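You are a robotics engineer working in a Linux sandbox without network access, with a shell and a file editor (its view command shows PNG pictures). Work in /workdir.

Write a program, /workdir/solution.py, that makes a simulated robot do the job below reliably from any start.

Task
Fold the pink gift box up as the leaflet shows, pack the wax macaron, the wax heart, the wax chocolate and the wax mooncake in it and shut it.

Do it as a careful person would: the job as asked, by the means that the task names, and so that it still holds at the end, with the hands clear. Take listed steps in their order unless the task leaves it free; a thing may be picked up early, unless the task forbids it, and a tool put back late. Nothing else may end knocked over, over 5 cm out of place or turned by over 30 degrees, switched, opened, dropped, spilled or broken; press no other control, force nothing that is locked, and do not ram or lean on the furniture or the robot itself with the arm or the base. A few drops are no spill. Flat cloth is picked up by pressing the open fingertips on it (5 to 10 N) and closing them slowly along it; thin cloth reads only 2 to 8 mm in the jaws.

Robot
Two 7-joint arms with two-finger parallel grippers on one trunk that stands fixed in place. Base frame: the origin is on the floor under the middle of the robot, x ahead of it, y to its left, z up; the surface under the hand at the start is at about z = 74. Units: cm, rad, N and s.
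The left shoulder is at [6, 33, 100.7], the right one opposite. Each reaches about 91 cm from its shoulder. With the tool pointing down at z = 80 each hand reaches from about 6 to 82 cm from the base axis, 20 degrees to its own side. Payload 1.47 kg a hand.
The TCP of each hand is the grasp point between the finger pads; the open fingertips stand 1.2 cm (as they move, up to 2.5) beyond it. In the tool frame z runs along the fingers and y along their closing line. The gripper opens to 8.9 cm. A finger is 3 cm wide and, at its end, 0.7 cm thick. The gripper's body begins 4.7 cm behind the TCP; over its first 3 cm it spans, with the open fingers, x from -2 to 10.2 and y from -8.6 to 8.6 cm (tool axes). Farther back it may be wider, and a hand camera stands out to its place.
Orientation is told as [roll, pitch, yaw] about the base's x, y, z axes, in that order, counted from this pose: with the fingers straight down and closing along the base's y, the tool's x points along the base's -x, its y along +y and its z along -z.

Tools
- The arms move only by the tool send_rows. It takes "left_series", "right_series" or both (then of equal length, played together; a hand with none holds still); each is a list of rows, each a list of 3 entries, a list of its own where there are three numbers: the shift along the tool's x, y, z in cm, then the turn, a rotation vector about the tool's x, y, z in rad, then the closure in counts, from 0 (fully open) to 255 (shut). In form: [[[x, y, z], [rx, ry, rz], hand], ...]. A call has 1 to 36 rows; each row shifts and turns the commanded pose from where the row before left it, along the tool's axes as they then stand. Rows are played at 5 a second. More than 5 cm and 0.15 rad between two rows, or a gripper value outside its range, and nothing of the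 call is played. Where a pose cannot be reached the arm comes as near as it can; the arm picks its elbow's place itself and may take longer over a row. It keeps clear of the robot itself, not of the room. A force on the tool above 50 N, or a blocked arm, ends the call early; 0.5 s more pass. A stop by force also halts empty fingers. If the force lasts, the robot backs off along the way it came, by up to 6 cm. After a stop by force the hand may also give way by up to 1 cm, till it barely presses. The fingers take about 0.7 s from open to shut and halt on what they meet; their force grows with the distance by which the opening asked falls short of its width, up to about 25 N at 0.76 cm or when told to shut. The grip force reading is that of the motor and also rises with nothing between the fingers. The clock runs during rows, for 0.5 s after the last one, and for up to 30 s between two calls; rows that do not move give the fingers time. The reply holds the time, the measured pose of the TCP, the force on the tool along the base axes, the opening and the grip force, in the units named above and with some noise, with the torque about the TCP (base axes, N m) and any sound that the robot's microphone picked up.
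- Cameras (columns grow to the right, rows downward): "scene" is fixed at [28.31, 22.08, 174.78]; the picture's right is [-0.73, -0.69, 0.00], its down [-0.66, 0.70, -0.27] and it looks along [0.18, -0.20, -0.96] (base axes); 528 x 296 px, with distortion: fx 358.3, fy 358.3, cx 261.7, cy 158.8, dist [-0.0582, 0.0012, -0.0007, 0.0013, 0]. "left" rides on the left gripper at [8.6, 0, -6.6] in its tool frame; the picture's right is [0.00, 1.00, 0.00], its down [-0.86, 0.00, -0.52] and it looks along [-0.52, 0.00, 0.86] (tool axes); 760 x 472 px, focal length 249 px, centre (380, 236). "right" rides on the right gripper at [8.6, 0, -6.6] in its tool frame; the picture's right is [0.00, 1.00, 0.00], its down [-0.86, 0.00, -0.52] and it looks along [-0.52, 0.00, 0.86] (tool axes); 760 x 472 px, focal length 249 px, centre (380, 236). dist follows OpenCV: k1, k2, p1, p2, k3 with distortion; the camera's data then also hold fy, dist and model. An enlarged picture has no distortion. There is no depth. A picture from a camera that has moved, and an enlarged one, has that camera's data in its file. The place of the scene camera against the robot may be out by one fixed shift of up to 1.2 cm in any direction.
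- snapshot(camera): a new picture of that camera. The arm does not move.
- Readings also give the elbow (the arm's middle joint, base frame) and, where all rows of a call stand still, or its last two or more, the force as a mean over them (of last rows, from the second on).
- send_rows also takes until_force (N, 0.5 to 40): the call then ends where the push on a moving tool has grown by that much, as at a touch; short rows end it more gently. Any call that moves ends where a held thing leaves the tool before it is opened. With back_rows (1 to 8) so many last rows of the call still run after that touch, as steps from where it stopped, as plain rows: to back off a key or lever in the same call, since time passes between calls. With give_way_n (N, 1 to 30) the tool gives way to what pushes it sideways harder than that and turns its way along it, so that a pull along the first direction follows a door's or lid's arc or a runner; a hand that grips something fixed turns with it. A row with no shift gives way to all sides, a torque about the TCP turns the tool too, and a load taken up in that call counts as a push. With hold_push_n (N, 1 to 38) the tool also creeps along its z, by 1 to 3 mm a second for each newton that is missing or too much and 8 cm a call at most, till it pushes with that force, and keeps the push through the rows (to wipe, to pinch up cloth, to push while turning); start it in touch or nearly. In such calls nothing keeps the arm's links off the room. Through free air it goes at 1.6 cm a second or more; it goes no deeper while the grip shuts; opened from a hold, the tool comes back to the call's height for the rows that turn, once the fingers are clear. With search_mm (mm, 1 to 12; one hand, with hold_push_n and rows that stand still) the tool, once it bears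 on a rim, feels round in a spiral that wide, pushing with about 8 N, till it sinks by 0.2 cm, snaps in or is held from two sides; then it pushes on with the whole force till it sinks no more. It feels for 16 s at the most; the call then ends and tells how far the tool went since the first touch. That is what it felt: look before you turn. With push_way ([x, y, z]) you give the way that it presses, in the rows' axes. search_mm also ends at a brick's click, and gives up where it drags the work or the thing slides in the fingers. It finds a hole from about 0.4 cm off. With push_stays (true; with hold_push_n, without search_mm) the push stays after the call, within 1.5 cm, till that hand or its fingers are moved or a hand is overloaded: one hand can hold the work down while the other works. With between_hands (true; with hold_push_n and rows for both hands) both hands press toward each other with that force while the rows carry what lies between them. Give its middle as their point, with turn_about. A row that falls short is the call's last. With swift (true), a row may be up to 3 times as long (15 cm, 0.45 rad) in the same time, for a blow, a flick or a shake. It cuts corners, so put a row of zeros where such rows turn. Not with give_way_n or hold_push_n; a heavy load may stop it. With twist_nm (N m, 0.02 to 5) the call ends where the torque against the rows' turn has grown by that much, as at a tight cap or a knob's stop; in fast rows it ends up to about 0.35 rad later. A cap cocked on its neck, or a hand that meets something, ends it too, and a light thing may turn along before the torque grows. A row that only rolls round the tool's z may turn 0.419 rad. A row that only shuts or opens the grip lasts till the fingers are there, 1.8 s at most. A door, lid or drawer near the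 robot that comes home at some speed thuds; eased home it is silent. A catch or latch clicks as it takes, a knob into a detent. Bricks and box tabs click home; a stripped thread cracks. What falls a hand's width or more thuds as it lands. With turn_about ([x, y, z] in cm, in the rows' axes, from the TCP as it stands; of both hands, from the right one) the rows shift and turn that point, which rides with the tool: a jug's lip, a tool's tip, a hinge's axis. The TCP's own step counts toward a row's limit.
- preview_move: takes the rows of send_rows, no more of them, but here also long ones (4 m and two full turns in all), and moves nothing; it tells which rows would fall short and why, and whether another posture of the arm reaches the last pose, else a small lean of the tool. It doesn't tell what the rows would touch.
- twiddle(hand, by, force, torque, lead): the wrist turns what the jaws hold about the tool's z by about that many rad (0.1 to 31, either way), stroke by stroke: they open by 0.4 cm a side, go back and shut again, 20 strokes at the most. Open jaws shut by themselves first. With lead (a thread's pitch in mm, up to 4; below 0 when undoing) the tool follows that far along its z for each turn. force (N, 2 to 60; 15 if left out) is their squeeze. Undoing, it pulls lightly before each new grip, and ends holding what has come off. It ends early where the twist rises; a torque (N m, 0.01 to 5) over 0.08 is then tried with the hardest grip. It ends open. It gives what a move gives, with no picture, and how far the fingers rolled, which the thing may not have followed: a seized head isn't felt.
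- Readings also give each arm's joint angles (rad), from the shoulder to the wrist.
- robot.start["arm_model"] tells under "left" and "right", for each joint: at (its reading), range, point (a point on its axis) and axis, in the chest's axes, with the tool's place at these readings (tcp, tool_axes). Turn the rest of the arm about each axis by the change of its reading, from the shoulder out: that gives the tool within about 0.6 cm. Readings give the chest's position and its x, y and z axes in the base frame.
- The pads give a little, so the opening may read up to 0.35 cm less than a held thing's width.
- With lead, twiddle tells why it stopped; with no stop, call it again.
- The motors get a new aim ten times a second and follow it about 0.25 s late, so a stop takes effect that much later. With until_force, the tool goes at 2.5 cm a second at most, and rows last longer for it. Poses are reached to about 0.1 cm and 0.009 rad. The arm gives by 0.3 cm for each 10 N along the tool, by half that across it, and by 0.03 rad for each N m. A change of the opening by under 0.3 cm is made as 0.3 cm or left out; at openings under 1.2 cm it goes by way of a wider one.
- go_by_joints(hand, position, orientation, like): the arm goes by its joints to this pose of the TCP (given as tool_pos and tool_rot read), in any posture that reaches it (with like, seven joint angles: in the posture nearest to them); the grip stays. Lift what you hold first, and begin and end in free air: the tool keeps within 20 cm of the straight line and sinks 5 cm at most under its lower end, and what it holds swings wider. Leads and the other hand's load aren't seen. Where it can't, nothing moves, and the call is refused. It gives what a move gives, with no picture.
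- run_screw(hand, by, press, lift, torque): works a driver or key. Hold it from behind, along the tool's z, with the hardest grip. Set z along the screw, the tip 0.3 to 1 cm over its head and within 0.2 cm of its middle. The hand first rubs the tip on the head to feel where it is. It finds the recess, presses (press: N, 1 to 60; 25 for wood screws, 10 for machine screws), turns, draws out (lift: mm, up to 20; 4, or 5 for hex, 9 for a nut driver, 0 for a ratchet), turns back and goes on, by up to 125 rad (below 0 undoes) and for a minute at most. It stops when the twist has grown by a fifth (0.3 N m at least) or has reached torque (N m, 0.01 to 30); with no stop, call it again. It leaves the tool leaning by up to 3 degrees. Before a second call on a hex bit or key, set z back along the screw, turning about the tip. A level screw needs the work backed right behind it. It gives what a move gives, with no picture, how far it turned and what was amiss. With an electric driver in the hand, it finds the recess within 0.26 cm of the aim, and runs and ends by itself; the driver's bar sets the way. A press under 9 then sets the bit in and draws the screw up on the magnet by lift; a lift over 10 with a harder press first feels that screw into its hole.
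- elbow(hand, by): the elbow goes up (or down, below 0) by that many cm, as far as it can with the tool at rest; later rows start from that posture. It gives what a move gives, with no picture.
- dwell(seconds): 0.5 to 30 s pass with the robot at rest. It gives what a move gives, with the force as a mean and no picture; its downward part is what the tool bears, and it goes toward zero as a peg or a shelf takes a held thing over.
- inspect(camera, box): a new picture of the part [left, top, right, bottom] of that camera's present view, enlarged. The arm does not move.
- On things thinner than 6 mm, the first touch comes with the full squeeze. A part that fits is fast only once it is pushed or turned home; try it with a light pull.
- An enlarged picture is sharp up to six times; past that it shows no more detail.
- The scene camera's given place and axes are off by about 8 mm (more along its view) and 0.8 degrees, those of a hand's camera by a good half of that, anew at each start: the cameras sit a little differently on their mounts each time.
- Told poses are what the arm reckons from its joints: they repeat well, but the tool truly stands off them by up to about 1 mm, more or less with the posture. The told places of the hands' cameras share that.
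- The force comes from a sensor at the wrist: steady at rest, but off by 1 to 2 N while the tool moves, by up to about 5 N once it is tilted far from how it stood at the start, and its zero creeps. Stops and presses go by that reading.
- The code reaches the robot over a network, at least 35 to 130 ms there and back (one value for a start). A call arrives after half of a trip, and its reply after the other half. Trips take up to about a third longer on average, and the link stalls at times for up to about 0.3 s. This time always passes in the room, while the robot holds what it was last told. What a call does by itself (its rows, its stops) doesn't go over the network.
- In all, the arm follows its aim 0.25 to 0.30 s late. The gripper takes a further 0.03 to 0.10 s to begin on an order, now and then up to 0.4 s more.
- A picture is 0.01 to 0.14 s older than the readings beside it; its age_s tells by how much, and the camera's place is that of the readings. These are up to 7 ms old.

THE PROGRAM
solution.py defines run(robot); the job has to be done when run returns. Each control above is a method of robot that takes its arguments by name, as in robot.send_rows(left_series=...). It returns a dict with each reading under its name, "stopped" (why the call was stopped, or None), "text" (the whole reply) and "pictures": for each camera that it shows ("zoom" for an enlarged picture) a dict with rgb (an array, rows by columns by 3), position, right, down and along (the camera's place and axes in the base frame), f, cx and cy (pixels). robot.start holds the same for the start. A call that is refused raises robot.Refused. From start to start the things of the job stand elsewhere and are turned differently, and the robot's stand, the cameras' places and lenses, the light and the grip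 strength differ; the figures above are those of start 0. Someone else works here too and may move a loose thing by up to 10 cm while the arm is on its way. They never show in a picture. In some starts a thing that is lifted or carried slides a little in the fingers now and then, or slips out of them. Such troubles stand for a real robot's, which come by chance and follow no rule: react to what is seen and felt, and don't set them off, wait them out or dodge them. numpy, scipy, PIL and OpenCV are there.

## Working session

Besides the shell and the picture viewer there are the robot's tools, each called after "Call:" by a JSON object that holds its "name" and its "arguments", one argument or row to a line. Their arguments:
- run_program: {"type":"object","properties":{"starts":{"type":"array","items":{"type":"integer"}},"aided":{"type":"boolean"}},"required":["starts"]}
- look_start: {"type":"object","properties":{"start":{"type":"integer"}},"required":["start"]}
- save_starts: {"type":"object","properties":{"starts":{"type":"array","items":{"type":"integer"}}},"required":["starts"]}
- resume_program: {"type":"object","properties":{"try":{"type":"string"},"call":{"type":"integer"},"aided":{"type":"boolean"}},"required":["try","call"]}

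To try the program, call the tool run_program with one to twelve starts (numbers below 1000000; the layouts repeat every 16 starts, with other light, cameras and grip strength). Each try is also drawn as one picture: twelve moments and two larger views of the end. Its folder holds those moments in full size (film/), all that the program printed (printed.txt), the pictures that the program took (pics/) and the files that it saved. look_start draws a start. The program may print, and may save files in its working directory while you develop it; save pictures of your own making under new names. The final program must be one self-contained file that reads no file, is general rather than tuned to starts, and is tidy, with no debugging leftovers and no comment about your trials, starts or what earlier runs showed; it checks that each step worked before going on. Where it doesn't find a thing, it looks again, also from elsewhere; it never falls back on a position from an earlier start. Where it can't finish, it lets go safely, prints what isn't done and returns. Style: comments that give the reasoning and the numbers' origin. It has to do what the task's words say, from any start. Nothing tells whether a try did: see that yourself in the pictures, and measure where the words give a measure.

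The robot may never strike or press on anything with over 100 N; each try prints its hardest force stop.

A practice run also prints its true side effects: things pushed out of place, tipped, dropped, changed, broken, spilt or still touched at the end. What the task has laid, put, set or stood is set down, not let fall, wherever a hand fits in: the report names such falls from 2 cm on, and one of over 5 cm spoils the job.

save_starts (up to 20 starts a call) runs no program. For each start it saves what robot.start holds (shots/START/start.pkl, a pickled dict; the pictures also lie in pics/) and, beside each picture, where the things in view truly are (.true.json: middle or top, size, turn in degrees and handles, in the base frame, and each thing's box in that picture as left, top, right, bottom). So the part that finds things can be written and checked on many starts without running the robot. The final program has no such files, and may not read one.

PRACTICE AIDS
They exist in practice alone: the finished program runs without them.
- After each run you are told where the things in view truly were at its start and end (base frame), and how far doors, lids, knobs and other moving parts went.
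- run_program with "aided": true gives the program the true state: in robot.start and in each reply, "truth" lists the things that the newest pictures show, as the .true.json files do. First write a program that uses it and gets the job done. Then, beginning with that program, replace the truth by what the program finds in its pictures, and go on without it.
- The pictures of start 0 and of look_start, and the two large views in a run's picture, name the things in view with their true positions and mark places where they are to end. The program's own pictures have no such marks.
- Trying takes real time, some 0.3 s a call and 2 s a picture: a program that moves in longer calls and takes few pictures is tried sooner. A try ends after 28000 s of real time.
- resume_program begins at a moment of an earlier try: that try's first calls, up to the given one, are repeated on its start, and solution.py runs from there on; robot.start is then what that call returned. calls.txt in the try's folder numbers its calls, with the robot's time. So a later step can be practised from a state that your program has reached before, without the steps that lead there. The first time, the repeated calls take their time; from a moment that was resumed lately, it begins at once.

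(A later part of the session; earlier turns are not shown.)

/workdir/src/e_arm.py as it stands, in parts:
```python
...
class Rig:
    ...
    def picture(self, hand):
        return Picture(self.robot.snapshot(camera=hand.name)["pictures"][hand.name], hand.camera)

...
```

```bash
cd /workdir && cat > dev/sl.sh <<'E'
#!/bin/sh
# sl.sh RUN FROM TO [hand l|r|b] : compact log
f=$(ls -d /workdir/runs/$(printf %03d $1)_*)/log.txt
python3 - "$f" $2 $3 ${4:-b} "${5:-}" <<'P'
import sys,re
f,a,b,h,keep=sys.argv[1],int(sys.argv[2]),int(sys.argv[3]),sys.argv[4],sys.argv[5].split(',') if sys.argv[5] else None
n=0
for l in open(f):
    m=re.match(r'(\d+) ',l)
    if m: n=int(m[1])
    if not a<=n<=b or 'snapshot' in l: continue
    p=l.rstrip().split(' | ')
    if len(p)>=4:
        head=p[0].split(); t=p[3]
        t=re.sub(r'\(\[(.*?), (.*?)\], (.*?), (.*?)\)',r'(\1 \2 \3 t\4)',t)
        if keep: t=re.sub(r' ([a-z]+)(-?\d+)(?= |$)',lambda m:m[0] if m[1] in keep else '',t)
        sq=lambda s:re.sub(r'\s+',' ',s).replace('[ ','[').replace(' ]',']')
        print(head[0],head[2].split('<')[0],*([sq(p[1])] if h in'lb' else []),*([sq(p[2])] if h in 'rb' else []),t[:200])
    else: print(l.rstrip()[:230])
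P
E
chmod +x dev/sl.sh; dev/sl.sh 65 245 371 l fw,wt,iw,ns,fs
```

```text
245 press:684 l [-0.04 -11.99 12.01] F[0.5 -0.4 -0.3] w0.00 (51.9 -0.3 -180.0 t0) fw4 ns87 fs86
246 press:686 l [-0.04 -11.99 12.01] F[0.3 -0.4 -0.3] w0.00 (51.9 -0.3 -180.0 t0) fw4 ns87 fs86
247 press:691 l [-0.02 -11.99 12.02] F[0.4 -0.4 -0.2] w0.00 (52.0 -0.2 -180.0 t0) fw4 ns87 fs86
248 press:691 l [-0.01 -11.99 12.03] F[0.3 -0.5 -0.3] w0.00 (52.0 -0.2 -180.0 t0) fw4 ns87 fs86
249 press:691 l [-0.02 -11.99 12.03] F[0.3 -0.4 -0.4] w0.00 (52.0 -0.2 -180.0 t0) fw4 ns87 fs86
250 press:691 l [-0.01 -11.99 12.03] F[0.3 -0.4 -0.3] w0.00 (52.0 -0.2 -180.0 t0) fw4 ns87 fs86
251 press:691 l [-0.01 -11.99 12.03] F[0.4 -0.4 -0.3] w0.00 (52.0 -0.2 -180.0 t0) fw4 ns87 fs86
252 fold_front:1263 l [-10.46 -1.91 2.97] F[0.8 -0.2 -0.1] w0.00 (52.0 -0.2 -180.0 t0) fw4 wt6 ns87 fs86
253 fold_front:1264 l [-8.86 -2.19 3.09] F[-7.6 -0.5 -2.2] w0.00 (51.8 -0.2 -179.0 t0) wt6 ns87 fs92
254 fold_front:1265 l [-10.4 -1.98 8.] F[0.5 -0.4 -0.8] w0.00 (51.8 -0.2 -179.0 t0) fw4 wt6 ns87 fs86
255 fold_front:1263 l [10.58 -1.95 2.98] F[0.4 -0.1 -0.3] w0.00 (51.8 -0.2 -179.0 t0) fw4 wt6 ns87 fs86
256 fold_front:1264 l [8.85 -1.97 2.98] F[6.2 0.1 1.1] w0.00 (51.9 -0.2 -179.0 t0) fw2 wt6 ns92 fs86
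257 fold_front:1265 l [10.56 -1.97 8.04] F[0.8 -0.1 -0.6] w0.00 (51.9 -0.2 -179.0 t0) fw3 wt6 ns87 fs86
258 fold_front:1266 l [0.11 -13.93 10.05] F[0.8 -0.4 -0.3] w0.00 (51.9 -0.2 -179.0 t0) fw3 ns87 fs86
look 259 fold_front:1267 s0.55 [51.85 -0.18  1.3 ] err [-0.05  0.02  0.3 ]
260 lift_edge:1149 l [0.07 -14.8 2.51] F[0.6 -0.3 -0.6] w4.41 (51.9 -0.2 -179.0 t0) fw3 wt6 ns87 fs86
261 lift_edge:1151 l [0.12 -14.76 0.08] F[1.6 -0.9 4.5] w4.41 (51.9 -0.2 -179.0 t0) wt6 ns87 fs86
262 lift_edge:1152 l [-0.02 -13.98 0.08] F[1. -5.1 5.2] w4.48 (51.9 -0.2 -179.0 t0) fw2 wt6 ns87 fs86
263 lift_edge:1172 l [-0.01 -13.95 0.07] F[0.5 -6.1 3.7] w4.48 (51.9 -0.2 -179.0 t0) fw2 wt6 ns87 fs86
264 lift_edge:1172 l [-0.02 -13.95 0.08] F[0.1 -6. 2.] w4.52 (51.9 -0.2 -179.0 t0) fw2 wt6 ns87 fs86
265 lift_edge:1172 l [-0.01 -13.88 0.52] F[0.2 -0.3 0.1] w4.41 (51.9 -0.3 -179.0 t0) fw4 wt7 ns87 fs86 stopped in row 1 (left hand): the held thing left the tool; the commanded pose is now the measured one
266 lift_edge:1172 l [0.01 -13.93 0.6] F[0.5 -3.5 0.3] w4.45 (51.9 -0.3 -179.0 t0) fw5 wt7 ns87 fs86
267 lift_edge:1172 l [0.03 -13.85 0.57] F[-0.3 -6.7 0.8] w4.52 (51.9 -0.3 -179.0 t0) fw4 wt7 ns87 fs86
268 lift_edge:1172 l [0.02 -13.71 1.18] F[-0.6 -5.9 0.9] w4.48 (51.9 -0.3 -179.0 t0) fw6 wt10 iw2 ns87 fs86
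269 lift_edge:1172 l [0.02 -13.57 1.73] F[-0.3 -5.3 1.1] w4.48 (51.9 -0.3 -179.0 t0) fw9 wt12 iw3 ns87 fs86
270 lift_edge:1172 l [0.03 -13.37 2.28] F[-0.8 -4.7 1.] w4.48 (51.9 -0.3 -179.0 t0) fw11 wt14 iw4 ns87 fs86
271 lift_edge:1172 l [0.02 -13.07 2.85] F[0.1 -5.2 1.4] w4.48 (51.9 -0.3 -179.0 t0) fw13 wt16 iw6 ns87 fs86
272 lift_edge:1172 l [0.03 -12.81 3.35] F[-0. -5. 1.2] w4.48 (51.9 -0.3 -179.0 t0) fw16 wt19 iw8 ns87 fs86
273 lift_edge:1172 l [0.02 -12.48 3.88] F[0.1 -4.4 1.] w4.48 (51.9 -0.3 -179.0 t0) fw18 wt20 iw9 ns87 fs86
274 lift_edge:1172 l [0.03 -12.05 4.31] F[-0. -4.7 1.3] w4.48 (51.9 -0.3 -179.0 t0) fw21 wt23 iw11 ns87 fs86
275 lift_edge:1172 l [0.03 -11.61 4.82] F[0.4 -4.4 1.7] w4.48 (51.9 -0.3 -179.0 t0) fw24 wt24 iw12 ns87 fs86
276 lift_edge:1176 l [0. -14.58 0.21] F[0.1 -0.1 0.3] w4.41 (51.9 -0.3 -179.0 t0) fw6 wt8 ns86 fs85
277 lift_edge:1186 l [0.02 -14.39 0.27] F[0.2 -0. -0.] w4.41 (51.9 -0.3 -179.0 t0) fw6 wt8 ns86 fs85
278 lift_edge:1186 l [-0.01 -14.1 0.27] F[-0. -0.4 0.2] w4.41 (51.9 -0.3 -179.0 t0) fw6 wt8 ns86 fs85
279 lift_edge:1186 l [0.01 -13.85 0.24] F[0.2 -0.1 0.3] w4.41 (51.9 -0.3 -179.0 t0) fw6 wt8 ns86 fs85
280 lift_edge:1186 l [-0.04 -13.63 0.27] F[0.4 -2.1 0.8] w4.45 (51.9 -0.3 -179.0 t0) fw6 wt8 ns86 fs85
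281 lift_edge:1186 l [-0.06 -13.48 0.82] F[-0.2 -5.2 1.3] w4.48 (51.9 -0.3 -179.0 t0) fw8 wt9 ns86 fs85
282 lift_edge:1186 l [-0.03 -13.3 1.38] F[0.3 -5.7 1.4] w4.48 (51.9 -0.3 -179.0 t0) fw10 wt12 iw3 ns86 fs85
283 lift_edge:1186 l [-0.04 -13.06 2.] F[-0.3 -4.2 0.7] w4.48 (51.9 -0.3 -179.0 t0) fw13 wt14 iw4 ns86 fs85
284 lift_edge:1186 l [-0.04 -12.77 2.59] F[-0.3 -4.2 1.1] w4.48 (51.9 -0.3 -179.0 t0) fw16 wt16 iw5 ns86 fs85
285 lift_edge:1186 l [-0.02 -12.51 3.11] F[-0.8 -3.4 0.6] w4.45 (51.9 -0.3 -179.0 t0) fw20 wt16 iw6 ns86 fs85
286 lift_edge:1186 l [-0.02 -12.09 3.68] F[-0.3 -2.8 0.2] w4.45 (51.9 -0.3 -179.0 t0) fw23 wt18 iw7 ns86 fs85
287 fold_front:1271 l [0.02 -5.93 7.43] F[-0.5 -2. 2.1] w4.45 (51.9 -0.3 -179.0 t0) fw77 wt19 iw8 ns80 fs78
288 fold_front:1273 l [0.03 -5.98 7.38] F[-0.1 -1.1 1.3] w2.85 (51.9 -0.3 -179.0 t0) fw79 wt16 iw6 ns80 fs78
289 fold_front:1274 l [0.02 -13.55 10.41] F[-0.1 0. -0.] w2.85 (51.9 -0.3 -179.0 t0) fw45 wt15 ns80 fs78
290 fold_front:1278 l [-0.01 -10.98 8.51] F[0.3 -0.2 0.2] w5.05 (51.9 -0.3 -179.0 t0) fw45 wt15 ns80 fs78
291 fold_front:1279 l [0.02 -10.08 6.65] F[0.4 -0.4 -0.] w5.05 (51.9 -0.3 -179.0 t0) fw45 wt15 ns80 fs78
292 fold_front:1280 l [-0.01 -6.02 6.82] F[0.3 -0.1 0.2] w5.02 (51.9 -0.3 -179.0 t0) fw45 wt15 ns80 fs78
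293 fold_front:1285 l [-0.01 -4.31 7.4] F[0.4 -1.9 0.4] w5.05 (51.9 -0.3 -179.0 t0) fw61 wt15 ns78 fs77
294 fold_front:1285 l [-0.04 -3.51 6.8] F[-0.7 -1.9 -0.4] w5.05 (51.9 -0.3 -179.0 t0) fw69 wt15 ns78 fs76
295 fold_front:1285 l [-0.03 -2.93 6.11] F[-0.1 -4. 1.3] w5.09 (51.9 -0.3 -179.0 t0) fw76 wt15 ns78 fs76
296 fold_front:1285 l [-0. -2.47 5.21] F[-0.6 -3.4 -0.1] w4.83 (51.9 -0.3 -179.0 t0) fw78 wt15 ns78 fs76
297 fold_front:1285 l [0.02 -2.33 4.17] F[0.5 -3.5 -0.8] w4.48 (51.9 -0.3 -179.0 t0) fw76 wt15 ns78 fs76
298 fold_front:1285 l [0.08 -2.4 3.36] F[0.4 -3.1 -0.1] w4.03 (51.9 -0.3 -179.0 t0) fw78 wt15 ns78 fs76
299 fold_front:1285 l [0.07 -2.6 2.61] F[0.9 -1.7 -0.3] w3.69 (51.9 -0.3 -179.0 t0) fw81 wt15 ns78 fs76
300 fold_front:1285 l [-0.04 -3.06 2.18] F[-0.5 -2.1 1.] w3.12 (51.9 -0.3 -179.0 t0) fw86 wt15 ns78 fs76
301 fold_front:1285 l [0.03 -3.73 1.79] F[-0.4 -1.9 1.4] w2.43 (51.9 -0.3 -179.0 t0) fw85 wt15 ns78 fs76
302 fold_front:1285 l [-0.04 -4.37 1.51] F[-0.8 -1.5 0.5] w1.75 (51.9 -0.3 -179.0 t0) fw86 wt15 ns78 fs76
303 fold_front:1285 l [-0.06 -5.08 1.56] F[-0.3 -1.8 3.7] w1.10 (51.9 -0.3 -179.0 t0) fw86 wt13 ns78 fs76
304 fold_front:1285 l [-0.04 -5.35 1.56] F[0.7 -2.7 3.3] w0.91 (51.9 -0.3 -179.0 t0) fw84 wt13 ns78 fs76
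305 grip:618 l [0.01 -4.68 1.56] F[-0.1 -0.9 -0.3] w2.39 (51.9 -0.3 -179.0 t0) fw73 wt14 ns78 fs76
306 let_go:1612 l [0.01 -4.49 7.26] F[-0.4 -0.6 0.4] w2.39 (51.9 -0.3 -179.0 t0) fw72 wt18 iw2 ns78 fs76
307 let_go:1612 l [-0.02 -4.46 7.27] F[0.3 -0. 0.2] w2.39 (51.5 -3.3 -179.0 t0) fw46 wt15 ns78 fs76
308 rise:663 l [-0.02 -4.49 12.08] F[-0.2 -0.1 0.1] w2.39 (51.5 -3.3 -179.0 t0) fw46 wt15 ns78 fs76
309 swing:669 l [1.98 -7.96 14.95] F[-0.1 -0.2 0.2] w2.39 (51.5 -3.3 -179.0 t0) fw46 ns78 fs76
310 swing:673 l [1.98 -7.97 15.] F[-0. -0.1 0.2] w0.00 (51.5 -3.3 -179.0 t0) fw46 ns78 fs76
311 rise:663 l [1.98 -7.95 15.] F[-0.1 0. -0.] w0.00 (51.5 -3.3 -179.0 t0) fw46 wt15 ns78 fs76
312 swing:669 l [1.99 -7.96 15.] F[-0. 0. 0.2] w0.00 (51.5 -3.3 -179.0 t0) fw46 wt15
## look 314 stand_by:897 s0.94 [51.48 -3.27  0.61] err [-0.02  0.03 -0.39] fw47/46 wt14/15 iw-1/1
315 rise:663 l [1.63 -11.04 19.94] F[0.1 -0. -0.2] w0.00 (51.5 -3.3 -179.0 t0) wt15 ns78
316 swing:669 l [9.09 -33.32 23.59] F[-0.1 -0.3 0.4] w0.00 (51.5 -3.3 -179.0 t0) ns78 fs76
317 swing:669 l [9.09 -33.33 23.51] F[0. -0.4 0.2] w0.00 (51.5 -3.3 -179.0 t0) fw46 wt15 ns78 fs76
318 swing:673 l [9.09 -33.33 23.51] F[-0. -0.4 0.1] w0.00 (51.5 -3.3 -179.0 t0) fw46 wt15 ns78 fs76
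look 319 slide:930<settle:963 s0.92 [51.53 -3.27  0.5 ] err [ 0.03  0.03 -0.5 ]
320 slide:931 l [9.21 -33.3 23.51] F[-0.1 -0.4 0.1] w0.00 (51.5 -3.3 -179.0 t0) fw46 wt15 ns78 fs76
321 slide:933 l [9.2 -33.3 23.51] F[0. -0.4 0.1] w0.00 (51.6 -3.3 -179.0 t0) fw46 wt15 ns78 fs76
322 slide:936 l [9.21 -33.3 23.51] F[0. -0.4 0.1] w0.00 (51.6 -3.2 -179.0 t0) fw46 wt15 ns78 fs76
323 slide:938 l [9.99 -29.94 23.52] F[0. -0.3 0.1] w0.00 (52.1 -1.0 180.0 t0) fw46 wt15 ns78 fs76
324 slide:939 l [9.98 -29.94 23.51] F[-0.1 -0.4 0.1] w0.00 (52.1 -1.0 180.0 t0) fw46 wt15 ns78 fs76
325 rise:663 l [9.97 -29.94 23.51] F[0. -0.3 0.2] w0.00 (52.1 -1.0 180.0 t0) fw46 wt15 ns78 fs76
326 swing:669 l [9.97 -29.94 23.51] F[0. 0.2 0.2] w0.00 (52.1 -1.0 180.0 t0) ns78 fs76
327 swing:673 l [9.97 -29.94 23.51] F[0. 0.1 0.2] w0.00 (52.1 -1.0 180.0 t0) ns78 fs76
328 swing:669 l [1.97 -7.95 15.02] F[0. -0.3 0.1] w0.00 (52.1 -1.0 180.0 t0) fw46 wt15
look 330 stand_by:897<settle:966 s0.95 [52.02 -0.99 -0.19] err [-0.08  0.01 -0.19]
331 swing:669 l [-0.01 -11.97 12.03] F[0.2 -0. 0.3] w0.00 (52.1 -1.0 180.0 t0) fw46 wt15
332 swing:669 l [-0.03 -11.99 11.99] F[-0.2 -0.3 -0.] w0.00 (52.1 -1.0 180.0 t0) fw46 wt15 ns78
333 press:684 l [-0.01 -11.99 12.] F[-0.1 -0.1 -0.1] w0.00 (52.1 -1.0 180.0 t0) fw46 wt15 ns78 fs76
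334 press:686 l [-0.02 -11.99 12.] F[0. -0. 0.1] w0.00 (52.1 -1.0 180.0 t0) fw46 wt15 ns78 fs76
335 press:691 l [0. -11.99 12.01] F[-0.2 -0. -0.] w0.00 (52.2 -0.9 180.0 t0) fw45 wt15 ns78 fs76
336 press:691 l [0.02 -11.98 12.02] F[-0.1 -0. 0.1] w0.00 (52.2 -0.9 180.0 t0) fw45 wt15 ns78 fs76
337 press:691 l [0.01 -11.99 12.01] F[-0.1 -0. -0.] w0.00 (52.2 -0.9 180.0 t0) fw45 wt15 ns78 fs76
338 press:691 l [0.01 -11.99 12.02] F[-0.1 0.1 -0.1] w0.00 (52.2 -0.9 180.0 t0) fw45 wt15 ns78 fs76
339 fold_front:1263 l [-10.41 -2. 2.94] F[0.1 -0. -0.2] w0.00 (52.2 -0.9 180.0 t0) fw45 wt15 ns78 fs76
340 fold_front:1264 l [-8.88 -2.22 3.01] F[-8.1 -0.3 -1.2] w0.00 (52.0 -0.8 -179.0 t0) fw44 wt15 ns78 fs92
341 fold_front:1265 l [-10.42 -2.01 7.95] F[0. 0.1 0.1] w0.00 (52.0 -0.8 -179.0 t0) fw44 wt15 ns78 fs85
342 fold_front:1263 l [10.56 -1.95 2.97] F[0.2 0.1 0.2] w0.00 (52.0 -0.8 -179.0 t0) fw44 wt15 ns78 fs85
343 fold_front:1264 l [8.81 -1.95 2.99] F[6.1 -1.1 2.6] w0.00 (52.1 -0.8 -179.0 t0) fw44 wt15 ns92 fs85
344 fold_front:1265 l [10.57 -1.98 7.96] F[0.1 -0.7 -0.3] w0.00 (52.1 -0.8 -179.0 t0) fw44 wt15 ns86 fs85
345 fold_front:1266 l [0.04 -13.92 10.04] F[0.2 0.1 0.2] w0.00 (52.1 -0.8 -179.0 t0) fw44 wt15 ns86 fs85
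look 346 fold_front:1267 s0.55 [52.09 -0.66  1.12] err [-0.01  0.14  0.12]
347 fold_front:1278 l [0.04 -10.96 8.51] F[0.3 -0.3 -0.] w4.98 (52.1 -0.8 -179.0 t0) fw44 wt15 ns86 fs85
348 fold_front:1279 l [0.06 -9.98 6.61] F[-0.1 -0.7 0.2] w4.98 (52.1 -0.8 -179.0 t0) fw44 wt15 ns86 fs85
349 fold_front:1280 l [0.11 -5.89 6.82] F[0.3 -0.2 -0.] w4.98 (52.1 -0.8 -179.0 t0) fw44 wt15 ns86 fs85
350 fold_front:1285 l [0.04 -4.2 7.31] F[0.1 -2.2 -0.1] w5.02 (52.1 -0.8 -179.0 t0) fw61 wt15 ns85 fs83
351 fold_front:1285 l [0.05 -3.43 6.77] F[-0.1 -2.4 0.4] w5.02 (52.1 -0.8 -179.0 t0) fw69 wt15 ns84 fs83
352 fold_front:1285 l [0.05 -2.9 6.1] F[0.5 -3.8 1.3] w5.02 (52.1 -0.8 -179.0 t0) fw75 wt15 ns84 fs82
353 fold_front:1285 l [0.07 -2.39 5.12] F[0. -3.1 0.8] w4.75 (52.1 -0.8 -179.0 t0) fw77 wt15 ns84 fs82
354 fold_front:1285 l [0.12 -2.19 4.09] F[0.3 -3.1 -0.7] w4.41 (52.1 -0.9 -179.0 t0) fw78 wt15 ns84 fs82
355 fold_front:1285 l [0.17 -2.31 3.32] F[0.8 -2.8 -1.7] w4.07 (52.1 -0.9 -179.0 t0) fw78 wt15 ns84 fs82
356 fold_front:1285 l [0.16 -2.58 2.61] F[1. -1.8 -1.3] w3.61 (52.1 -0.9 -179.0 t0) fw81 wt15 ns84 fs82
357 fold_front:1285 l [0.03 -3.01 2.18] F[-1.1 -2.2 -0.2] w3.15 (52.1 -0.9 -179.0 t0) fw84 wt15 ns84 fs82
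358 fold_front:1285 l [0.1 -3.66 1.74] F[0.2 -2. 1.1] w2.47 (52.1 -0.9 -179.0 t0) fw85 wt15 ns84 fs82
359 fold_front:1285 l [0.03 -4.33 1.52] F[-0.3 -1.4 2.1] w1.79 (52.1 -0.9 -179.0 t0) fw85 wt15 ns84 fs82
360 fold_front:1285 l [0.01 -5.05 1.57] F[0.9 -2.1 3.8] w1.03 (52.1 -0.9 -179.0 t0) fw85 wt12 ns84 fs82
361 fold_front:1285 l [0.03 -5.21 1.57] F[0.4 -1.8 3.6] w1.03 (52.1 -0.9 -179.0 t0) fw84 wt13 ns84 fs82
362 grip:618 l [0.07 -4.35 1.48] F[0.3 -0.9 2.3] w2.51 (52.1 -0.9 -179.0 t0) fw78 wt21 iw4 ns84 fs82
363 let_go:1612 l [0.1 -4.35 7.44] F[0.5 -0.8 -0.] w2.55 (52.1 -0.9 -179.0 t0) fw72 wt17 iw2 ns84 fs82
364 let_go:1612 l [0.04 -4.33 7.36] F[0.1 -0. 0.1] w2.51 (51.9 -3.6 -179.0 t0) fw46 wt15 ns84 fs82
365 rise:663 l [0.03 -4.38 11.96] F[0.2 -0.4 -0.] w2.51 (51.9 -3.6 -179.0 t0) fw46 wt15 ns84 fs82
366 swing:669 l [1.99 -7.98 14.99] F[0.2 -0.1 -0.1] w2.51 (51.9 -3.6 -179.0 t0) fw46 ns84 fs82
367 swing:673 l [1.99 -7.97 15.03] F[0.3 -0.1 -0.1] w0.00 (51.9 -3.6 -179.0 t0) fw46 ns84 fs82
368 rise:663 l [2. -7.96 15.03] F[-0. -0.1 -0.1] w0.00 (51.9 -3.6 -179.0 t0) fw46 wt15 ns84 fs82
369 swing:669 l [1.99 -7.98 15.03] F[-0. -0.1 0.1] w0.00 (51.9 -3.6 -179.0 t0) fw46 wt15
## look 371 stand_by:897 s0.84 [51.75 -3.56  0.79] err [-0.15  0.04 -0.21] fw49/46 wt17/15 iw1/1
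```

```bash
cd /workdir && grep -l " open " runs/*/printed.txt | tail -8; f=$(grep -l "front wall\|fw" runs/0[45]*/printed.txt | tail -20); for r in $(grep -l "^.*back .*wall top\|open" runs/0[345]*/printed.txt | tail -3); do echo $r; grep -n "poke\|drag\|free\| 90 \|back\|open\| 60\| 30" $r | tail -22 | cut -c1-200; done; cat dev/e18.py | head -60 | cut -c1-200
```

```text
runs/033_start2/printed.txt
18:open w5.40 0.1 RF [-0.21 -0.04 -0.21] 7.65 l tip [-0.12 -5.72  2.06] F [-0.2 -0.2  0.2] [89.5, 74.2, 104.4, 89.5, 88.2, 89.5, 88.2] [52.6, -4.3, 74.1] 180.0 0
runs/043_start2/printed.txt
1:Traceback (most recent call last):
7:    setup(robot); see('right'); openflap(85); shut()
9:  File "solution.py", line 313, in openflap
10:    h=Rt; h.off=np.array([0,0,2.43]); bw=b.th['back wall']['now']; lid=b.th['lid']['now']
runs/057_start2/printed.txt
10:6 w0.91 17.0 l tip [ 0.06 -5.63  1.85] F [ 8.9 -3.6 22.4] [90.6, 60.0, 119.3] [52.6, -4.4, 74.1] 180.0 0
11:7 w0.91 17.3 l tip [-0.   -5.62  1.77] F [ 9.1 -4.2 24.1] [90.6, 60.3, 119.0] [52.6, -4.4, 74.1] 180.0 0
12:8 w0.91 16.8 l tip [-0.06 -5.64  1.59] F [ 8.3 -3.8 24.8] [90.6, 60.5, 118.8] [52.6, -4.4, 74.1] 180.0 0
13:9 w0.91 17.7 l tip [-0.12 -5.61  1.44] F [ 7.3 -3.9 25. ] [90.6, 60.7, 118.7] [52.6, -4.4, 74.1] 180.0 0
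14:10 w0.91 17.3 l tip [-0.19 -5.63  1.26] F [ 6.8 -4.5 25.5] [90.6, 60.9, 118.5] [52.6, -4.4, 74.1] 180.0 0
19:open w4.07 0.8 l tip [-0.23 -5.59  0.77] F [-0.2  0.9  0.9] [86.9, 48.0, 101.9] [52.6, -4.4, 74.1] 180.0 0
def run(robot):
    setup(robot); h=L; see('left'); h.off=np.array([0,0,2.43])
    lg=lambda t:print(t,'w%.2f %.1f'%(b.last['left_width'],b.last['left_finger_force']),'Lt',L.tip(),'LF',L.F().round(1),'RF',Rt.F().round(1),Rt.tip()[1:],[b.th[n]['now'] for n in FW[:3]],b.th['pink g
    b.g['left']=gof(1.8); still(h); lg('s')
    b.go(left=[(None,None,gof(2.2))]*3); lg('o')
    for i in range(2):
        h.by(np.array([0,-5.1,2.0])-h.tip()); 
    b.sync('left'); lg('c')
    h.to([-3,-5.15,2.0],B.look(tilt(-8,0),[-1,0,0]),step=1); h.to([-3,-5.35,2.0],g=gof(1.6)); still(h,3); lg('s')
    Rt.by([0,0,2]); still(Rt); b.sync('right'); lg('off'); see('left'); Rt.to([2,4,7])
    R=B.look(tilt(20,8),[0,1,0])
    Rt.to([5,1,8],R); Rt.to([5,-5.4,6.5])
    Rt.to([5,-5.4,4],step=.25,until_force=3); lg('t')
    def trim(N): F=Rt.F(); return Rt.w(Rt.cmd()+[F[0]/25,F[1]/25,np.clip((F[2]-N)/20,-.35,.35)])
    for i in range(4): b.go(right=[trim(20)]); lg(i)
    for w in(1.3,1.0):
        b.go(left=[L.w([-3,-6.05+w/2,2.0],None,gof(w))]*3); lg(w)
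        for i in range(2): b.go(right=[trim(22)]); lg(i)
    for i in range(3): b.go(right=[trim(33)]); lg(i)
    b.go(left=[(None,None,gof(1.6))]*3); lg('open')
    for i in range(2): b.go(right=[trim(33)]); lg(i)
    Rt.by([0,0,3]);lg('up')
    b.go(left=[(None,None,gof(3))]*3); lg('open')
    b.snap('left')
```

```bash
cd /workdir && for r in $(grep -l "^open\|open l\| open" runs/0[345]*/printed.txt); do echo $r; done; grep -l "back" runs/0[345]*/printed.txt; grep -h "poke\|drag\|^[0-9]* l tip\|back\|open" runs/05[3-6]*/printed.txt | cut -c1-190 | tail -40
```

```text
runs/030_start2/printed.txt
runs/031_start2/printed.txt
runs/032_start2/printed.txt
runs/033_start2/printed.txt
runs/043_start2/printed.txt
runs/057_start2/printed.txt
runs/030_start2/printed.txt
runs/039_start2/printed.txt
runs/043_start2/printed.txt
runs/051_start2/printed.txt
runs/053_start2/printed.txt
Traceback (most recent call last):
```

```bash
cd /workdir && cat runs/051_start2/printed.txt | cut -c1-190 | tail -45; echo; cat runs/053_start2/printed.txt | cut -c1-190 | tail -30; grep -n "def log" -A6 dev/lib.py
```

```text
30 r tip [-3.15 22.79 16.92] F [-0.  -0.1 -0.1] [-0.6, -0.0, 0.0] [52.6, -4.4, 75.3] 180.0 11
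[ 0.1 -0.4  1.4]
45 r tip [-2.79 22.67 15.03] F [ 0.1  0.1 -0.1] [-0.0, 0.0, 0.0] [52.6, -4.6, 74.2] 180.0 0
[-0.5 -0.5  0.9]
60 r tip [-5.9  22.48 16.26] F [0.  0.1 0.1] [0.1, 0.0, 0.0] [52.5, -4.6, 74.2] 180.0 0
[-0.  -0.7  0.2]
clock: 318.0
left_tool_pos: [52.59, 0.98, 78.31]
left_tool_rot: [0.002, -0.002, -3.14]
left_contact_force: [0.7, 0.1, 2.5]
left_wrist_torque: [-0.08, 0.21, 0.04]
left_width: 0.95
left_finger_force: 28.4
left_joint angles: [0.845, 0.574, -0.271, 1.833, 0.216, 0.763, 0.461]
left_elbow: [20.41, 18.79, 122.48]
right_tool_pos: [61.24, -26.9, 92.95]
right_tool_rot: [-0.017, -0.105, 1.656]
right_contact_force: [-0.2, -0.1, 0.1]
right_wrist_torque: [0.01, -0.04, 0.0]
right_width: 0.0
right_finger_force: 22.7
right_joint angles: [3.03, -1.187, -2.077, 0.492, 2.283, -1.648, -1.326]
right_elbow: [34.48, -31.5, 109.3]
right hand out of reach, approached as far as the arm can: row 3 (row 3: joint 1, 6 at its end (1 is at the shoulder); short by 0.7 cm and 0.052 rad)
left joints allow a turn about the tool's z of: [4.189, -2.967]
right joints allow a turn about the tool's z of: [4.363, -1.745]
chest position: [0.01, -0.01, 100.7]
chest axes: [[1.0, 0.0001, 0.0], [-0.0001, 1.0, 0.0], [0.0, 0.0, 1.0]]
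hardest press of base, trunk or arm so far: 55 N
stops so far: 1
Traceback (most recent call last):
  File "solution.py", line 336, in run
    setup(robot); see('left'); step6()
                               ~~~~~^^
  File "solution.py", line 332, in step6
    b.go(left=[tray(max(0,T-a*.78)) for a in aa],right=[grip(a,max(0,T-a*.78)) for a in aa]); b.snap('left'); h.log(aa[-1],*LID3[:3]); print(L.F())
    ~~~~^^^^^^^^^^^^^^^^^^^^^^^^^^^^^^^^^^^^^^^^^^^^^^^^^^^^^^^^^^^^^^^^^^^^^^^^^^^^^^^^^^^^
  File "solution.py", line 81, in go
    if 'out of reach' in r['text'] or 'blocked' in r['text'] or 'passed its limit' in r['text']: print(r['text']); raise SystemError('stop')
                                                                                                                   ^^^^^^^^^^^^^^^^^^^^^^^^^
SystemError: stop

left_finger_force: 28.2
left_joint angles: [0.78, 0.492, -0.286, 1.977, 0.208, 0.688, 0.368]
left_elbow: [20.0, 21.22, 124.12]
right_tool_pos: [43.39, -12.75, 85.24]
right_tool_rot: [0.602, 0.314, -0.637]
right_contact_force: [-1.0, 0.5, -0.4]
right_wrist_torque: [0.08, -0.04, 0.13]
right_width: 0.3
right_finger_force: 25.1
right_joint angles: [-1.241, -0.693, 1.435, 2.553, 1.588, 1.236, 3.056]
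right_elbow: [5.0, -14.11, 123.7]
right hand out of reach, approached as far as the arm can: row 3 (row 3: joint 7 at its end (1 is at the shoulder); short by 0.4 cm and 0.105 rad)
right joints allow a turn about the tool's z of: [0.0, -6.109]
chest position: [-0.02, -0.01, 100.7]
chest axes: [[1.0, 0.0, 0.0001], [0.0, 1.0, 0.0], [-0.0001, 0.0, 1.0]]
Traceback (most recent call last):
  File "solution.py", line 357, in run
    wing(1,46.5); wing(-1,46.5)
    ~~~~^^^^^^^^
  File "solution.py", line 343, in wing
    b.go(right=[P(a) for a in aa]); lg(aa[-1])
    ~~~~^^^^^^^^^^^^^^^^^^^^^^^^^^
  File "solution.py", line 81, in go
    if 'out of reach' in r['text'] or 'blocked' in r['text'] or 'passed its limit' in r['text']: print(r['text']); raise SystemError('stop')
                                                                                                                   ^^^^^^^^^^^^^^^^^^^^^^^^^
SystemError: stop
128:    def log(s,t,*parts):
129-        x=s.b.th['pink gift box']
130-        print(t,s.h[0],'tip',s.tip(),'F',np.round(s.F(),1),[s.b.th.get(p,{}).get('now') for p in parts],x['centre'],x['yaw'],x['tilt'])
```

```bash
cd /workdir && for r in 030 031 032 033; do echo == $r; cat runs/${r}_start2/printed.txt | cut -c1-170 | head -32; done
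```

```text
== 030
poke 43 n14 6.8 l tip [ -0.02 -11.64   5.45] F [-0.2 -6.7  3.2] [28.3, 14.6, 13.1] [52.5, -4.5, 74.1] -180.0 0
free l tip [  0.06 -14.54   0.32] F [ 0.  -0.6  0.2] [7.1, -1.4, -1.0] [52.5, -4.5, 74.1] -180.0 0
drag l tip [  0.04 -12.62   3.86] F [ 0.1 -3.8  0.2] [25.7, 7.4, 6.1] [52.5, -4.5, 74.1] -180.0 0
50 l tip [ -0.07 -11.12   5.45] F [ 0.6 -4.   0.9] [38.6, 10.5, 9.0, 79.0, 84.7, 79.0, 84.7] [52.5, -4.5, 74.1] -180.0 0
66 l tip [-0.02 -9.07  6.6 ] F [-0.2 -2.8  0.9] [56.4, 9.8, 8.4, 82.2, 82.3, 82.2, 82.4] [52.5, -4.5, 74.1] -180.0 0
90 l tip [ 0.03 -5.83  7.34] F [-0.6 -1.7  1.2] [84.4, 7.6, 6.4, 88.3, 81.5, 88.3, 81.7] [52.5, -4.5, 74.1] -180.0 0
30 l tip [-0.06 -4.3   7.35] F [-0.2 -3.7  1.2] [92.0, 13.4, 10.5, 101.4, 81.2, 101.8, 81.4] [52.5, -4.5, 74.1] -180.0 0
60 l tip [-0.05 -2.79  6.21] F [ 1.2 -2.3  3.4] [92.6, 42.3, 12.7, 106.2, 81.0, 106.6, 81.3] [52.5, -4.5, 74.1] -180.0 0
back l tip [  0.03 -13.43  10.37] F [-0.1 -0.1  0.2] [48.8, 17.8, 1.4, 78.8, 80.9, 79.1, 81.3] [52.5, -4.5, 74.1] -180.0 0
open l tip [ 0.03 -5.88  6.88] F [-0.5 -1.5  0.5] [81.9, 23.3, 3.4, 87.5, 79.4, 87.5, 79.6] [52.5, -4.5, 74.1] -180.0 0
30 w5.0 4.98 0.4 l tip [ 0.04 -4.09  7.36] F [-0.8 -1.9  0.8] [91.2, 26.5, 4.6, 94.0, 79.4, 93.9, 79.7] [52.5, -4.5, 74.1] -180.0 0
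45 w5.0 5.02 1.3 l tip [ 0.07 -3.31  6.77] F [-1.2 -1.9  2.3] [91.5, 36.6, 8.6, 96.4, 79.4, 96.3, 79.6] [52.5, -4.5, 74.1] -180.0 0
60 w5.0 5.02 0.4 l tip [ 0.05 -2.68  6.11] F [-0.5 -2.3  2.7] [92.3, 47.0, 11.3, 101.5, 79.3, 101.8, 79.5] [52.5, -4.5, 74.1] -180.0 0
75 w4.8 4.75 1.4 l tip [ 0.06 -2.29  5.34] F [ 1.4 -3.8  5.3] [92.6, 53.3, 19.5, 102.7, 79.6, 102.7, 79.6] [52.5, -4.5, 74.1] -180.0 0
90 w4.4 4.45 1.3 l tip [ 0.08 -2.02  4.51] F [ 1.5 -2.6  6.7] [92.2, 48.7, 41.5, 100.9, 79.7, 101.0, 79.8] [52.5, -4.5, 74.1] -180.0 0
105 w4.0 4.22 2.4 l tip [ 0.07 -2.    3.87] F [ 2.8 -2.3  8.7] [91.7, 40.3, 62.7, 98.1, 79.9, 98.1, 79.9] [52.5, -4.5, 74.1] -180.0 0
120 w3.6 3.57 3.3 l tip [ 0.06 -2.39  3.11] F [ 3.  -3.2  9.1] [91.2, 34.0, 85.7, 94.2, 80.4, 94.3, 80.4] [52.5, -4.5, 74.1] -180.0 0
135 w3.1 3.04 4.0 l tip [ 0.03 -2.9   2.72] F [ 3.5 -4.6 12.2] [91.0, 34.4, 94.1, 93.4, 81.6, 93.4, 81.6] [52.5, -4.5, 74.1] -180.0 0
150 w2.5 2.70 8.7 l tip [-0.01 -3.38  2.41] F [ 4.9 -4.3 14.8] [90.9, 35.4, 101.2, 92.7, 82.5, 92.7, 82.5] [52.5, -4.5, 74.1] -180.0 0
165 w1.8 2.24 14.9 l tip [-0.05 -4.04  2.23] F [ 5.1 -3.7 16. ] [88.9, 38.2, 108.6, 89.5, 83.6, 89.5, 83.6] [52.5, -4.5, 74.1] -180.0 0
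180 w1.0 1.79 26.5 l tip [-0.04 -4.55  2.04] F [ 2.9  0.1 11.6] [89.3, 42.2, 114.6, 89.4, 84.8, 89.4, 84.8] [52.5, -4.5, 74.1] -180.0 0
184 w0.9 1.52 19.2 l tip [-0.04 -4.79  1.96] F [1.2 0.8 8.5] [89.7, 45.9, 117.5, 89.5, 85.6, 89.5, 85.6] [52.5, -4.5, 74.1] -180.0 0
== 031
s w1.52 19.6 l tip [-0.05 -5.24  1.99] F [1.2 0.8 8.5] [89.7, 46.0, 118.0, 89.5, 85.6, 89.5, 85.6] [52.5, -4.5, 74.1] -180.0 0
shut w0.91 19.4 l tip [-0.04 -5.48  1.7 ] F [ 0.8 -0.7  6.8] [90.7, 56.7, 122.0, 90.0, 86.7, 90.0, 86.7] [52.6, -4.5, 74.1] -180.0 0
0 w0.91 19.8 l tip [-0.04 -5.48  1.68] F [ 2.2 -3.1 10.4] [90.7, 58.3, 120.9, 89.9, 86.8, 89.9, 86.8] [52.6, -4.5, 74.1] -180.0 0
1 w0.91 19.6 l tip [-0.05 -5.48  1.68] F [ 5.2 -5.  16.2] [90.7, 58.9, 120.3, 90.0, 86.9, 90.0, 86.9] [52.6, -4.5, 74.1] -180.0 0
2 w0.91 19.9 l tip [-0.05 -5.47  1.67] F [ 7.1 -5.3 21.3] [90.7, 59.4, 119.8, 90.0, 87.0, 90.0, 87.0] [52.6, -4.5, 74.1] -180.0 0
3 w0.91 20.5 l tip [-0.05 -5.47  1.66] F [ 9.6 -6.9 26.7] [90.6, 59.9, 119.4, 90.0, 87.0, 90.0, 87.0] [52.6, -4.5, 74.1] -180.0 0
4 w0.91 20.2 l tip [-0.14 -5.48  1.48] F [ 9.7 -7.4 28.7] [90.6, 60.3, 119.1, 90.0, 87.1, 90.0, 87.1] [52.6, -4.5, 74.1] -180.0 0
5 w0.91 20.4 l tip [-0.21 -5.48  1.25] F [ 8.7 -7.5 29.4] [90.6, 60.6, 118.8, 90.0, 87.1, 90.0, 87.1] [52.6, -4.5, 74.1] -180.0 0
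6 w0.91 20.6 l tip [-0.28 -5.48  1.01] F [ 7.5 -7.3 29.7] [90.6, 60.9, 118.5, 90.0, 87.2, 90.0, 87.2] [52.6, -4.6, 74.1] -180.0 0
7 w0.91 20.0 l tip [-0.34 -5.47  0.76] F [ 7.4 -7.9 29.9] [90.6, 61.2, 118.2, 89.9, 87.2, 89.9, 87.2] [52.6, -4.6, 74.1] -180.0 0
up w0.91 19.8 l tip [-0.35 -5.48  0.73] F [ 2.3 -5.  20.5] [90.5, 61.5, 118.0, 89.9, 87.3, 89.9, 87.3] [52.6, -4.6, 74.1] 180.0 0
open w5.40 0.2 l tip [-0.42 -5.45  0.73] F [-0.3 -0.7  0.3] [55.0, 33.6, 69.3, 84.3, 86.0, 85.1, 87.1] [52.6, -4.6, 74.1] -180.0 0
up w5.40 0.0 l tip [-0.02 -5.53  5.57] F [-0.1 -0.3  0.2] [52.4, 33.6, 69.2, 83.6, 85.7, 84.4, 86.8] [52.6, -4.6, 74.1] -180.0 0
== 032
s w1.03 7.7 RF [ 0.2 -0.1 -0.3] l tip [-0.04 -5.41  1.73] F [ 0.3 -0.9  5.8] [90.6, 54.7, 121.0, 89.9, 86.7, 89.9, 86.7] [52.5, -4.5, 74.1] -180.0 0
touch r tip [ 6.47 -5.38  4.78] F [0.2 0.3 2.1] [] [52.5, -4.6, 74.2] -180.0 0
t w0.91 19.7 RF [0.2 0.3 2.1] l tip [-0.02 -5.48  1.65] F [-1.  -0.   0.2] [90.7, 59.0, 120.2, 90.0, 87.1, 90.0, 87.1] [52.5, -4.6, 74.2] -180.0 0
0 w0.91 20.2 RF [0.6 0.4 4.6] l tip [-0.02 -5.49  1.65] F [ 0.2 -0.4  0.5] [90.7, 59.1, 120.1, 90.0, 87.2, 90.0, 87.2] [52.5, -4.5, 74.2] 180.0 0
1 w0.91 20.4 RF [1.6 0.9 9.2] l tip [-0.03 -5.49  1.64] F [ 0.1 -0.3  0.1] [90.7, 59.3, 119.9, 90.0, 87.2, 90.0, 87.2] [52.5, -4.5, 74.2] 180.0 0
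2 w0.91 20.0 RF [ 2.7  1.7 13. ] l tip [-0.04 -5.49  1.64] F [-0.3 -0.6  0. ] [90.6, 59.6, 119.7, 90.0, 87.3, 90.0, 87.3] [52.5, -4.5, 74.2] 180.0 0
shut w0.91 19.9 RF [ 2.55  1.63 13.  ] l tip [-0.05 -5.5   1.64] F [-0.5 -0.7  0.1] [90.6, 59.8, 119.6, 90.0, 87.3, 90.0, 87.3] [52.6, -4.5, 74.2] 180.0 0
0 w0.91 20.1 RF [ 4.1  1.2 17.2] l tip [-0.05 -5.51  1.64] F [-1.6 -0.3  0. ] [90.6, 59.8, 119.5, 90.0, 87.3, 90.0, 87.3] [52.6, -4.5, 74.2] 180.0 0
1 w0.91 19.7 RF [ 5.7  2.4 23.7] l tip [-0.06 -5.52  1.67] F [-2.  -0.7  0.1] [90.6, 60.1, 119.2, 90.0, 87.3, 90.0, 87.3] [52.6, -4.5, 74.2] 180.0 1
2 w0.91 19.8 RF [ 7.3  3.4 27.7] l tip [-0.07 -5.53  1.67] F [-2.5 -1.   0. ] [90.6, 60.4, 119.0, 90.0, 87.3, 90.0, 87.3] [52.6, -4.5, 74.2] 180.0 1
3 w0.91 20.7 RF [ 8.1  4.4 31.6] l tip [-0.09 -5.55  1.67] F [-2.8 -1.3  0.1] [90.6, 60.7, 118.7, 90.0, 87.4, 90.0, 87.4] [52.6, -4.5, 74.2] 180.0 1
r r tip [ 6.4  -5.53  4.57] F [ 8.1  4.4 31.6] [] [52.6, -4.5, 74.2] 180.0 1
open w1.33 0.0 RF [ 7.34  4.03 30.35] l tip [-0.03 -5.46  1.77] F [-0.6 -0.5 -1.1] [89.4, 71.2, 104.8, 89.5, 88.1, 89.5, 87.8] [52.6, -4.5, 74.2] 180.0 0
shut w0.95 16.2 RF [ 7.12  4.19 29.9 ] l tip [-0.06 -5.56  1.77] F [-0.2 -0.8  0. ] [90.0, 73.1, 107.2, 89.6, 88.0, 89.6, 88.0] [52.6, -4.5, 74.2] 180.0 1
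up w0.91 16.1 RF [-0.6  0.2 -0.2] l tip [-0.07 -5.43  1.76] F [ 0.2 -0.1  1.1] [90.1, 72.8, 107.5, 89.6, 88.0, 89.6, 88.0] [52.6, -4.6, 74.1] 180.0 0
open w5.40 0.0 RF [-0.3  -0.01 -0.18] l tip [-0.08 -5.5   1.71] F [-0.1 -0.5  0.5] [54.2, 39.5, 70.4, 84.4, 86.3, 85.2, 87.4] [52.7, -4.6, 74.1] 180.0 0
up w5.40 0.0 RF [-0.4  0.3 -0.2] l tip [-0.08 -5.45  7.68] F [ 0.1 -0.2  0.1] [52.4, 39.5, 70.3, 84.0, 86.2, 84.9, 87.3] [52.7, -4.7, 74.1] 180.0 0
== 033
s w1.86 1.0 RF [0.3 0.1 0.1] 5.74 l tip [-0.03 -5.36  1.93] F [ 0.5 -0.1  2.8] [88.9, 43.4, 113.5, 89.4, 86.5, 89.4, 86.5] [52.5, -4.3, 74.1] -180.0 0
touch r tip [ 6.45 -5.37  4.85] F [-0.1  0.3  1.4] [] [52.5, -4.3, 74.1] -180.0 0
t w1.94 1.7 RF [-0.1  0.3  1.4] 4.85 l tip [-0.03 -5.36  1.9 ] F [-0.1 -0.2  0.3] [89.0, 43.2, 113.4, 89.4, 86.5, 89.4, 86.5] [52.5, -4.3, 74.1] -180.0 0
0 w1.75 3.8 RF [0.3 0.7 5.1] 4.81 l tip [-0.06 -5.36  2.01] F [ 0.1 -1.1  2.3] [89.3, 42.5, 116.3, 89.5, 86.5, 89.5, 86.6] [52.5, -4.3, 74.2] 180.0 0
1 w1.71 3.8 RF [ 0.6  1.3 11.2] 4.72 l tip [-0.06 -5.37  1.99] F [-0.2 -1.1  2.4] [89.3, 43.3, 116.1, 89.5, 86.5, 89.5, 86.6] [52.5, -4.3, 74.2] 180.0 0
2 w1.75 3.2 RF [ 4.   2.7 16.8] 4.67 l tip [-0.06 -5.4   1.98] F [-0.9 -1.7  1.8] [89.2, 46.0, 114.0, 89.4, 86.5, 89.4, 86.6] [52.5, -4.3, 74.2] 180.0 1
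3 w1.75 3.3 RF [ 3.3  3.3 20. ] 4.62 l tip [-0.07 -5.41  1.97] F [-1.4 -2.4  1.4] [88.9, 50.8, 109.9, 89.4, 86.6, 89.4, 86.6] [52.5, -4.3, 74.2] 180.0 1
1.3 w1.41 3.5 RF [ 3.14  4.2  19.14] 4.52 l tip [-0.05 -5.53  1.97] F [-0.8 -4.3  2.7] [89.0, 65.9, 103.6, 89.4, 87.2, 89.4, 87.2] [52.5, -4.4, 74.2] 179.0 0
1.7 w1.79 0.7 RF [ 1.8   1.91 16.29] 4.49 l tip [-0.03 -5.55  2.  ] F [-0.3 -0.1  0.6] [88.1, 70.1, 92.5, 89.3, 87.3, 89.3, 87.3] [52.5, -4.3, 74.3] 179.0 2
   >> stopped in row 3 (left hand): the held thing left the tool; the commanded pose is now the measured one
1.15 w1.22 4.5 RF [ 1.5   2.65 15.63] 4.56 l tip [-0.15 -5.76  2.05] F [ 0.9 -1.3  1. ] [89.3, 70.5, 103.6, 89.5, 87.7, 89.5, 87.7] [52.6, -4.2, 74.1] 180.0 0
1.6 w1.71 1.4 RF [-0.05 -0.04  4.35] 4.65 l tip [-0.15 -5.57  2.1 ] F [-0.1 -0.4  0.9] [88.0, 66.6, 95.2, 89.3, 87.6, 89.3, 87.7] [52.6, -4.2, 74.2] 180.0 0
1.05 w0.95 3.9 RF [0.29 1.19 4.53] 4.57 l tip [-0.17 -5.76  1.99] F [-0.1 -1.6  0.8] [90.1, 67.2, 112.1, 89.6, 87.6, 89.6, 87.7] [52.6, -4.3, 74.2] 179.0 0
0 w0.99 4.3 RF [1.6 2.5 8.6] 4.54 l tip [-0.18 -5.74  1.99] F [-0.8 -2.7  0.3] [90.0, 67.3, 111.9, 89.6, 87.6, 89.6, 87.7] [52.6, -4.3, 74.2] 179.0 0
1 w0.95 3.9 RF [ 3.4  3.1 12.8] 4.51 l tip [-0.19 -5.75  1.98] F [-1.2 -2.7  0.4] [90.0, 68.8, 111.0, 89.5, 87.7, 89.5, 87.7] [52.6, -4.3, 74.2] 179.0 0
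2 w0.99 4.6 RF [ 4.1  3.7 15.7] 4.38 l tip [-0.2  -5.75  1.98] F [-1.2 -2.8  0.3] [89.6, 77.1, 103.3, 89.5, 88.2, 89.5, 88.2] [52.6, -4.3, 74.2] 179.0 0
up w0.95 4.2 RF [-0.3  0.1 -0.3] 7.67 l tip [-0.16 -5.62  2.05] F [-0.1 -0.   0.2] [89.6, 76.4, 103.9, 89.5, 88.2, 89.5, 88.3] [52.6, -4.4, 74.2] 180.0 0
open w5.40 0.1 RF [-0.21 -0.04 -0.21] 7.65 l tip [-0.12 -5.72  2.06] F [-0.2 -0.2  0.2] [89.5, 74.2, 104.4, 89.5, 88.2, 89.5, 88.2] [52.6, -4.3, 74.1] 180.0 0
up w5.40 0.1 RF [-0.4 -0.  -0.1] 7.65 l tip [-0.14 -5.65  8.  ] F [-0.1 -0.2  0.3] [89.5, 74.2, 104.4, 89.5, 88.2, 89.5, 88.2] [52.6, -4.3, 74.1] 180.0 0
```

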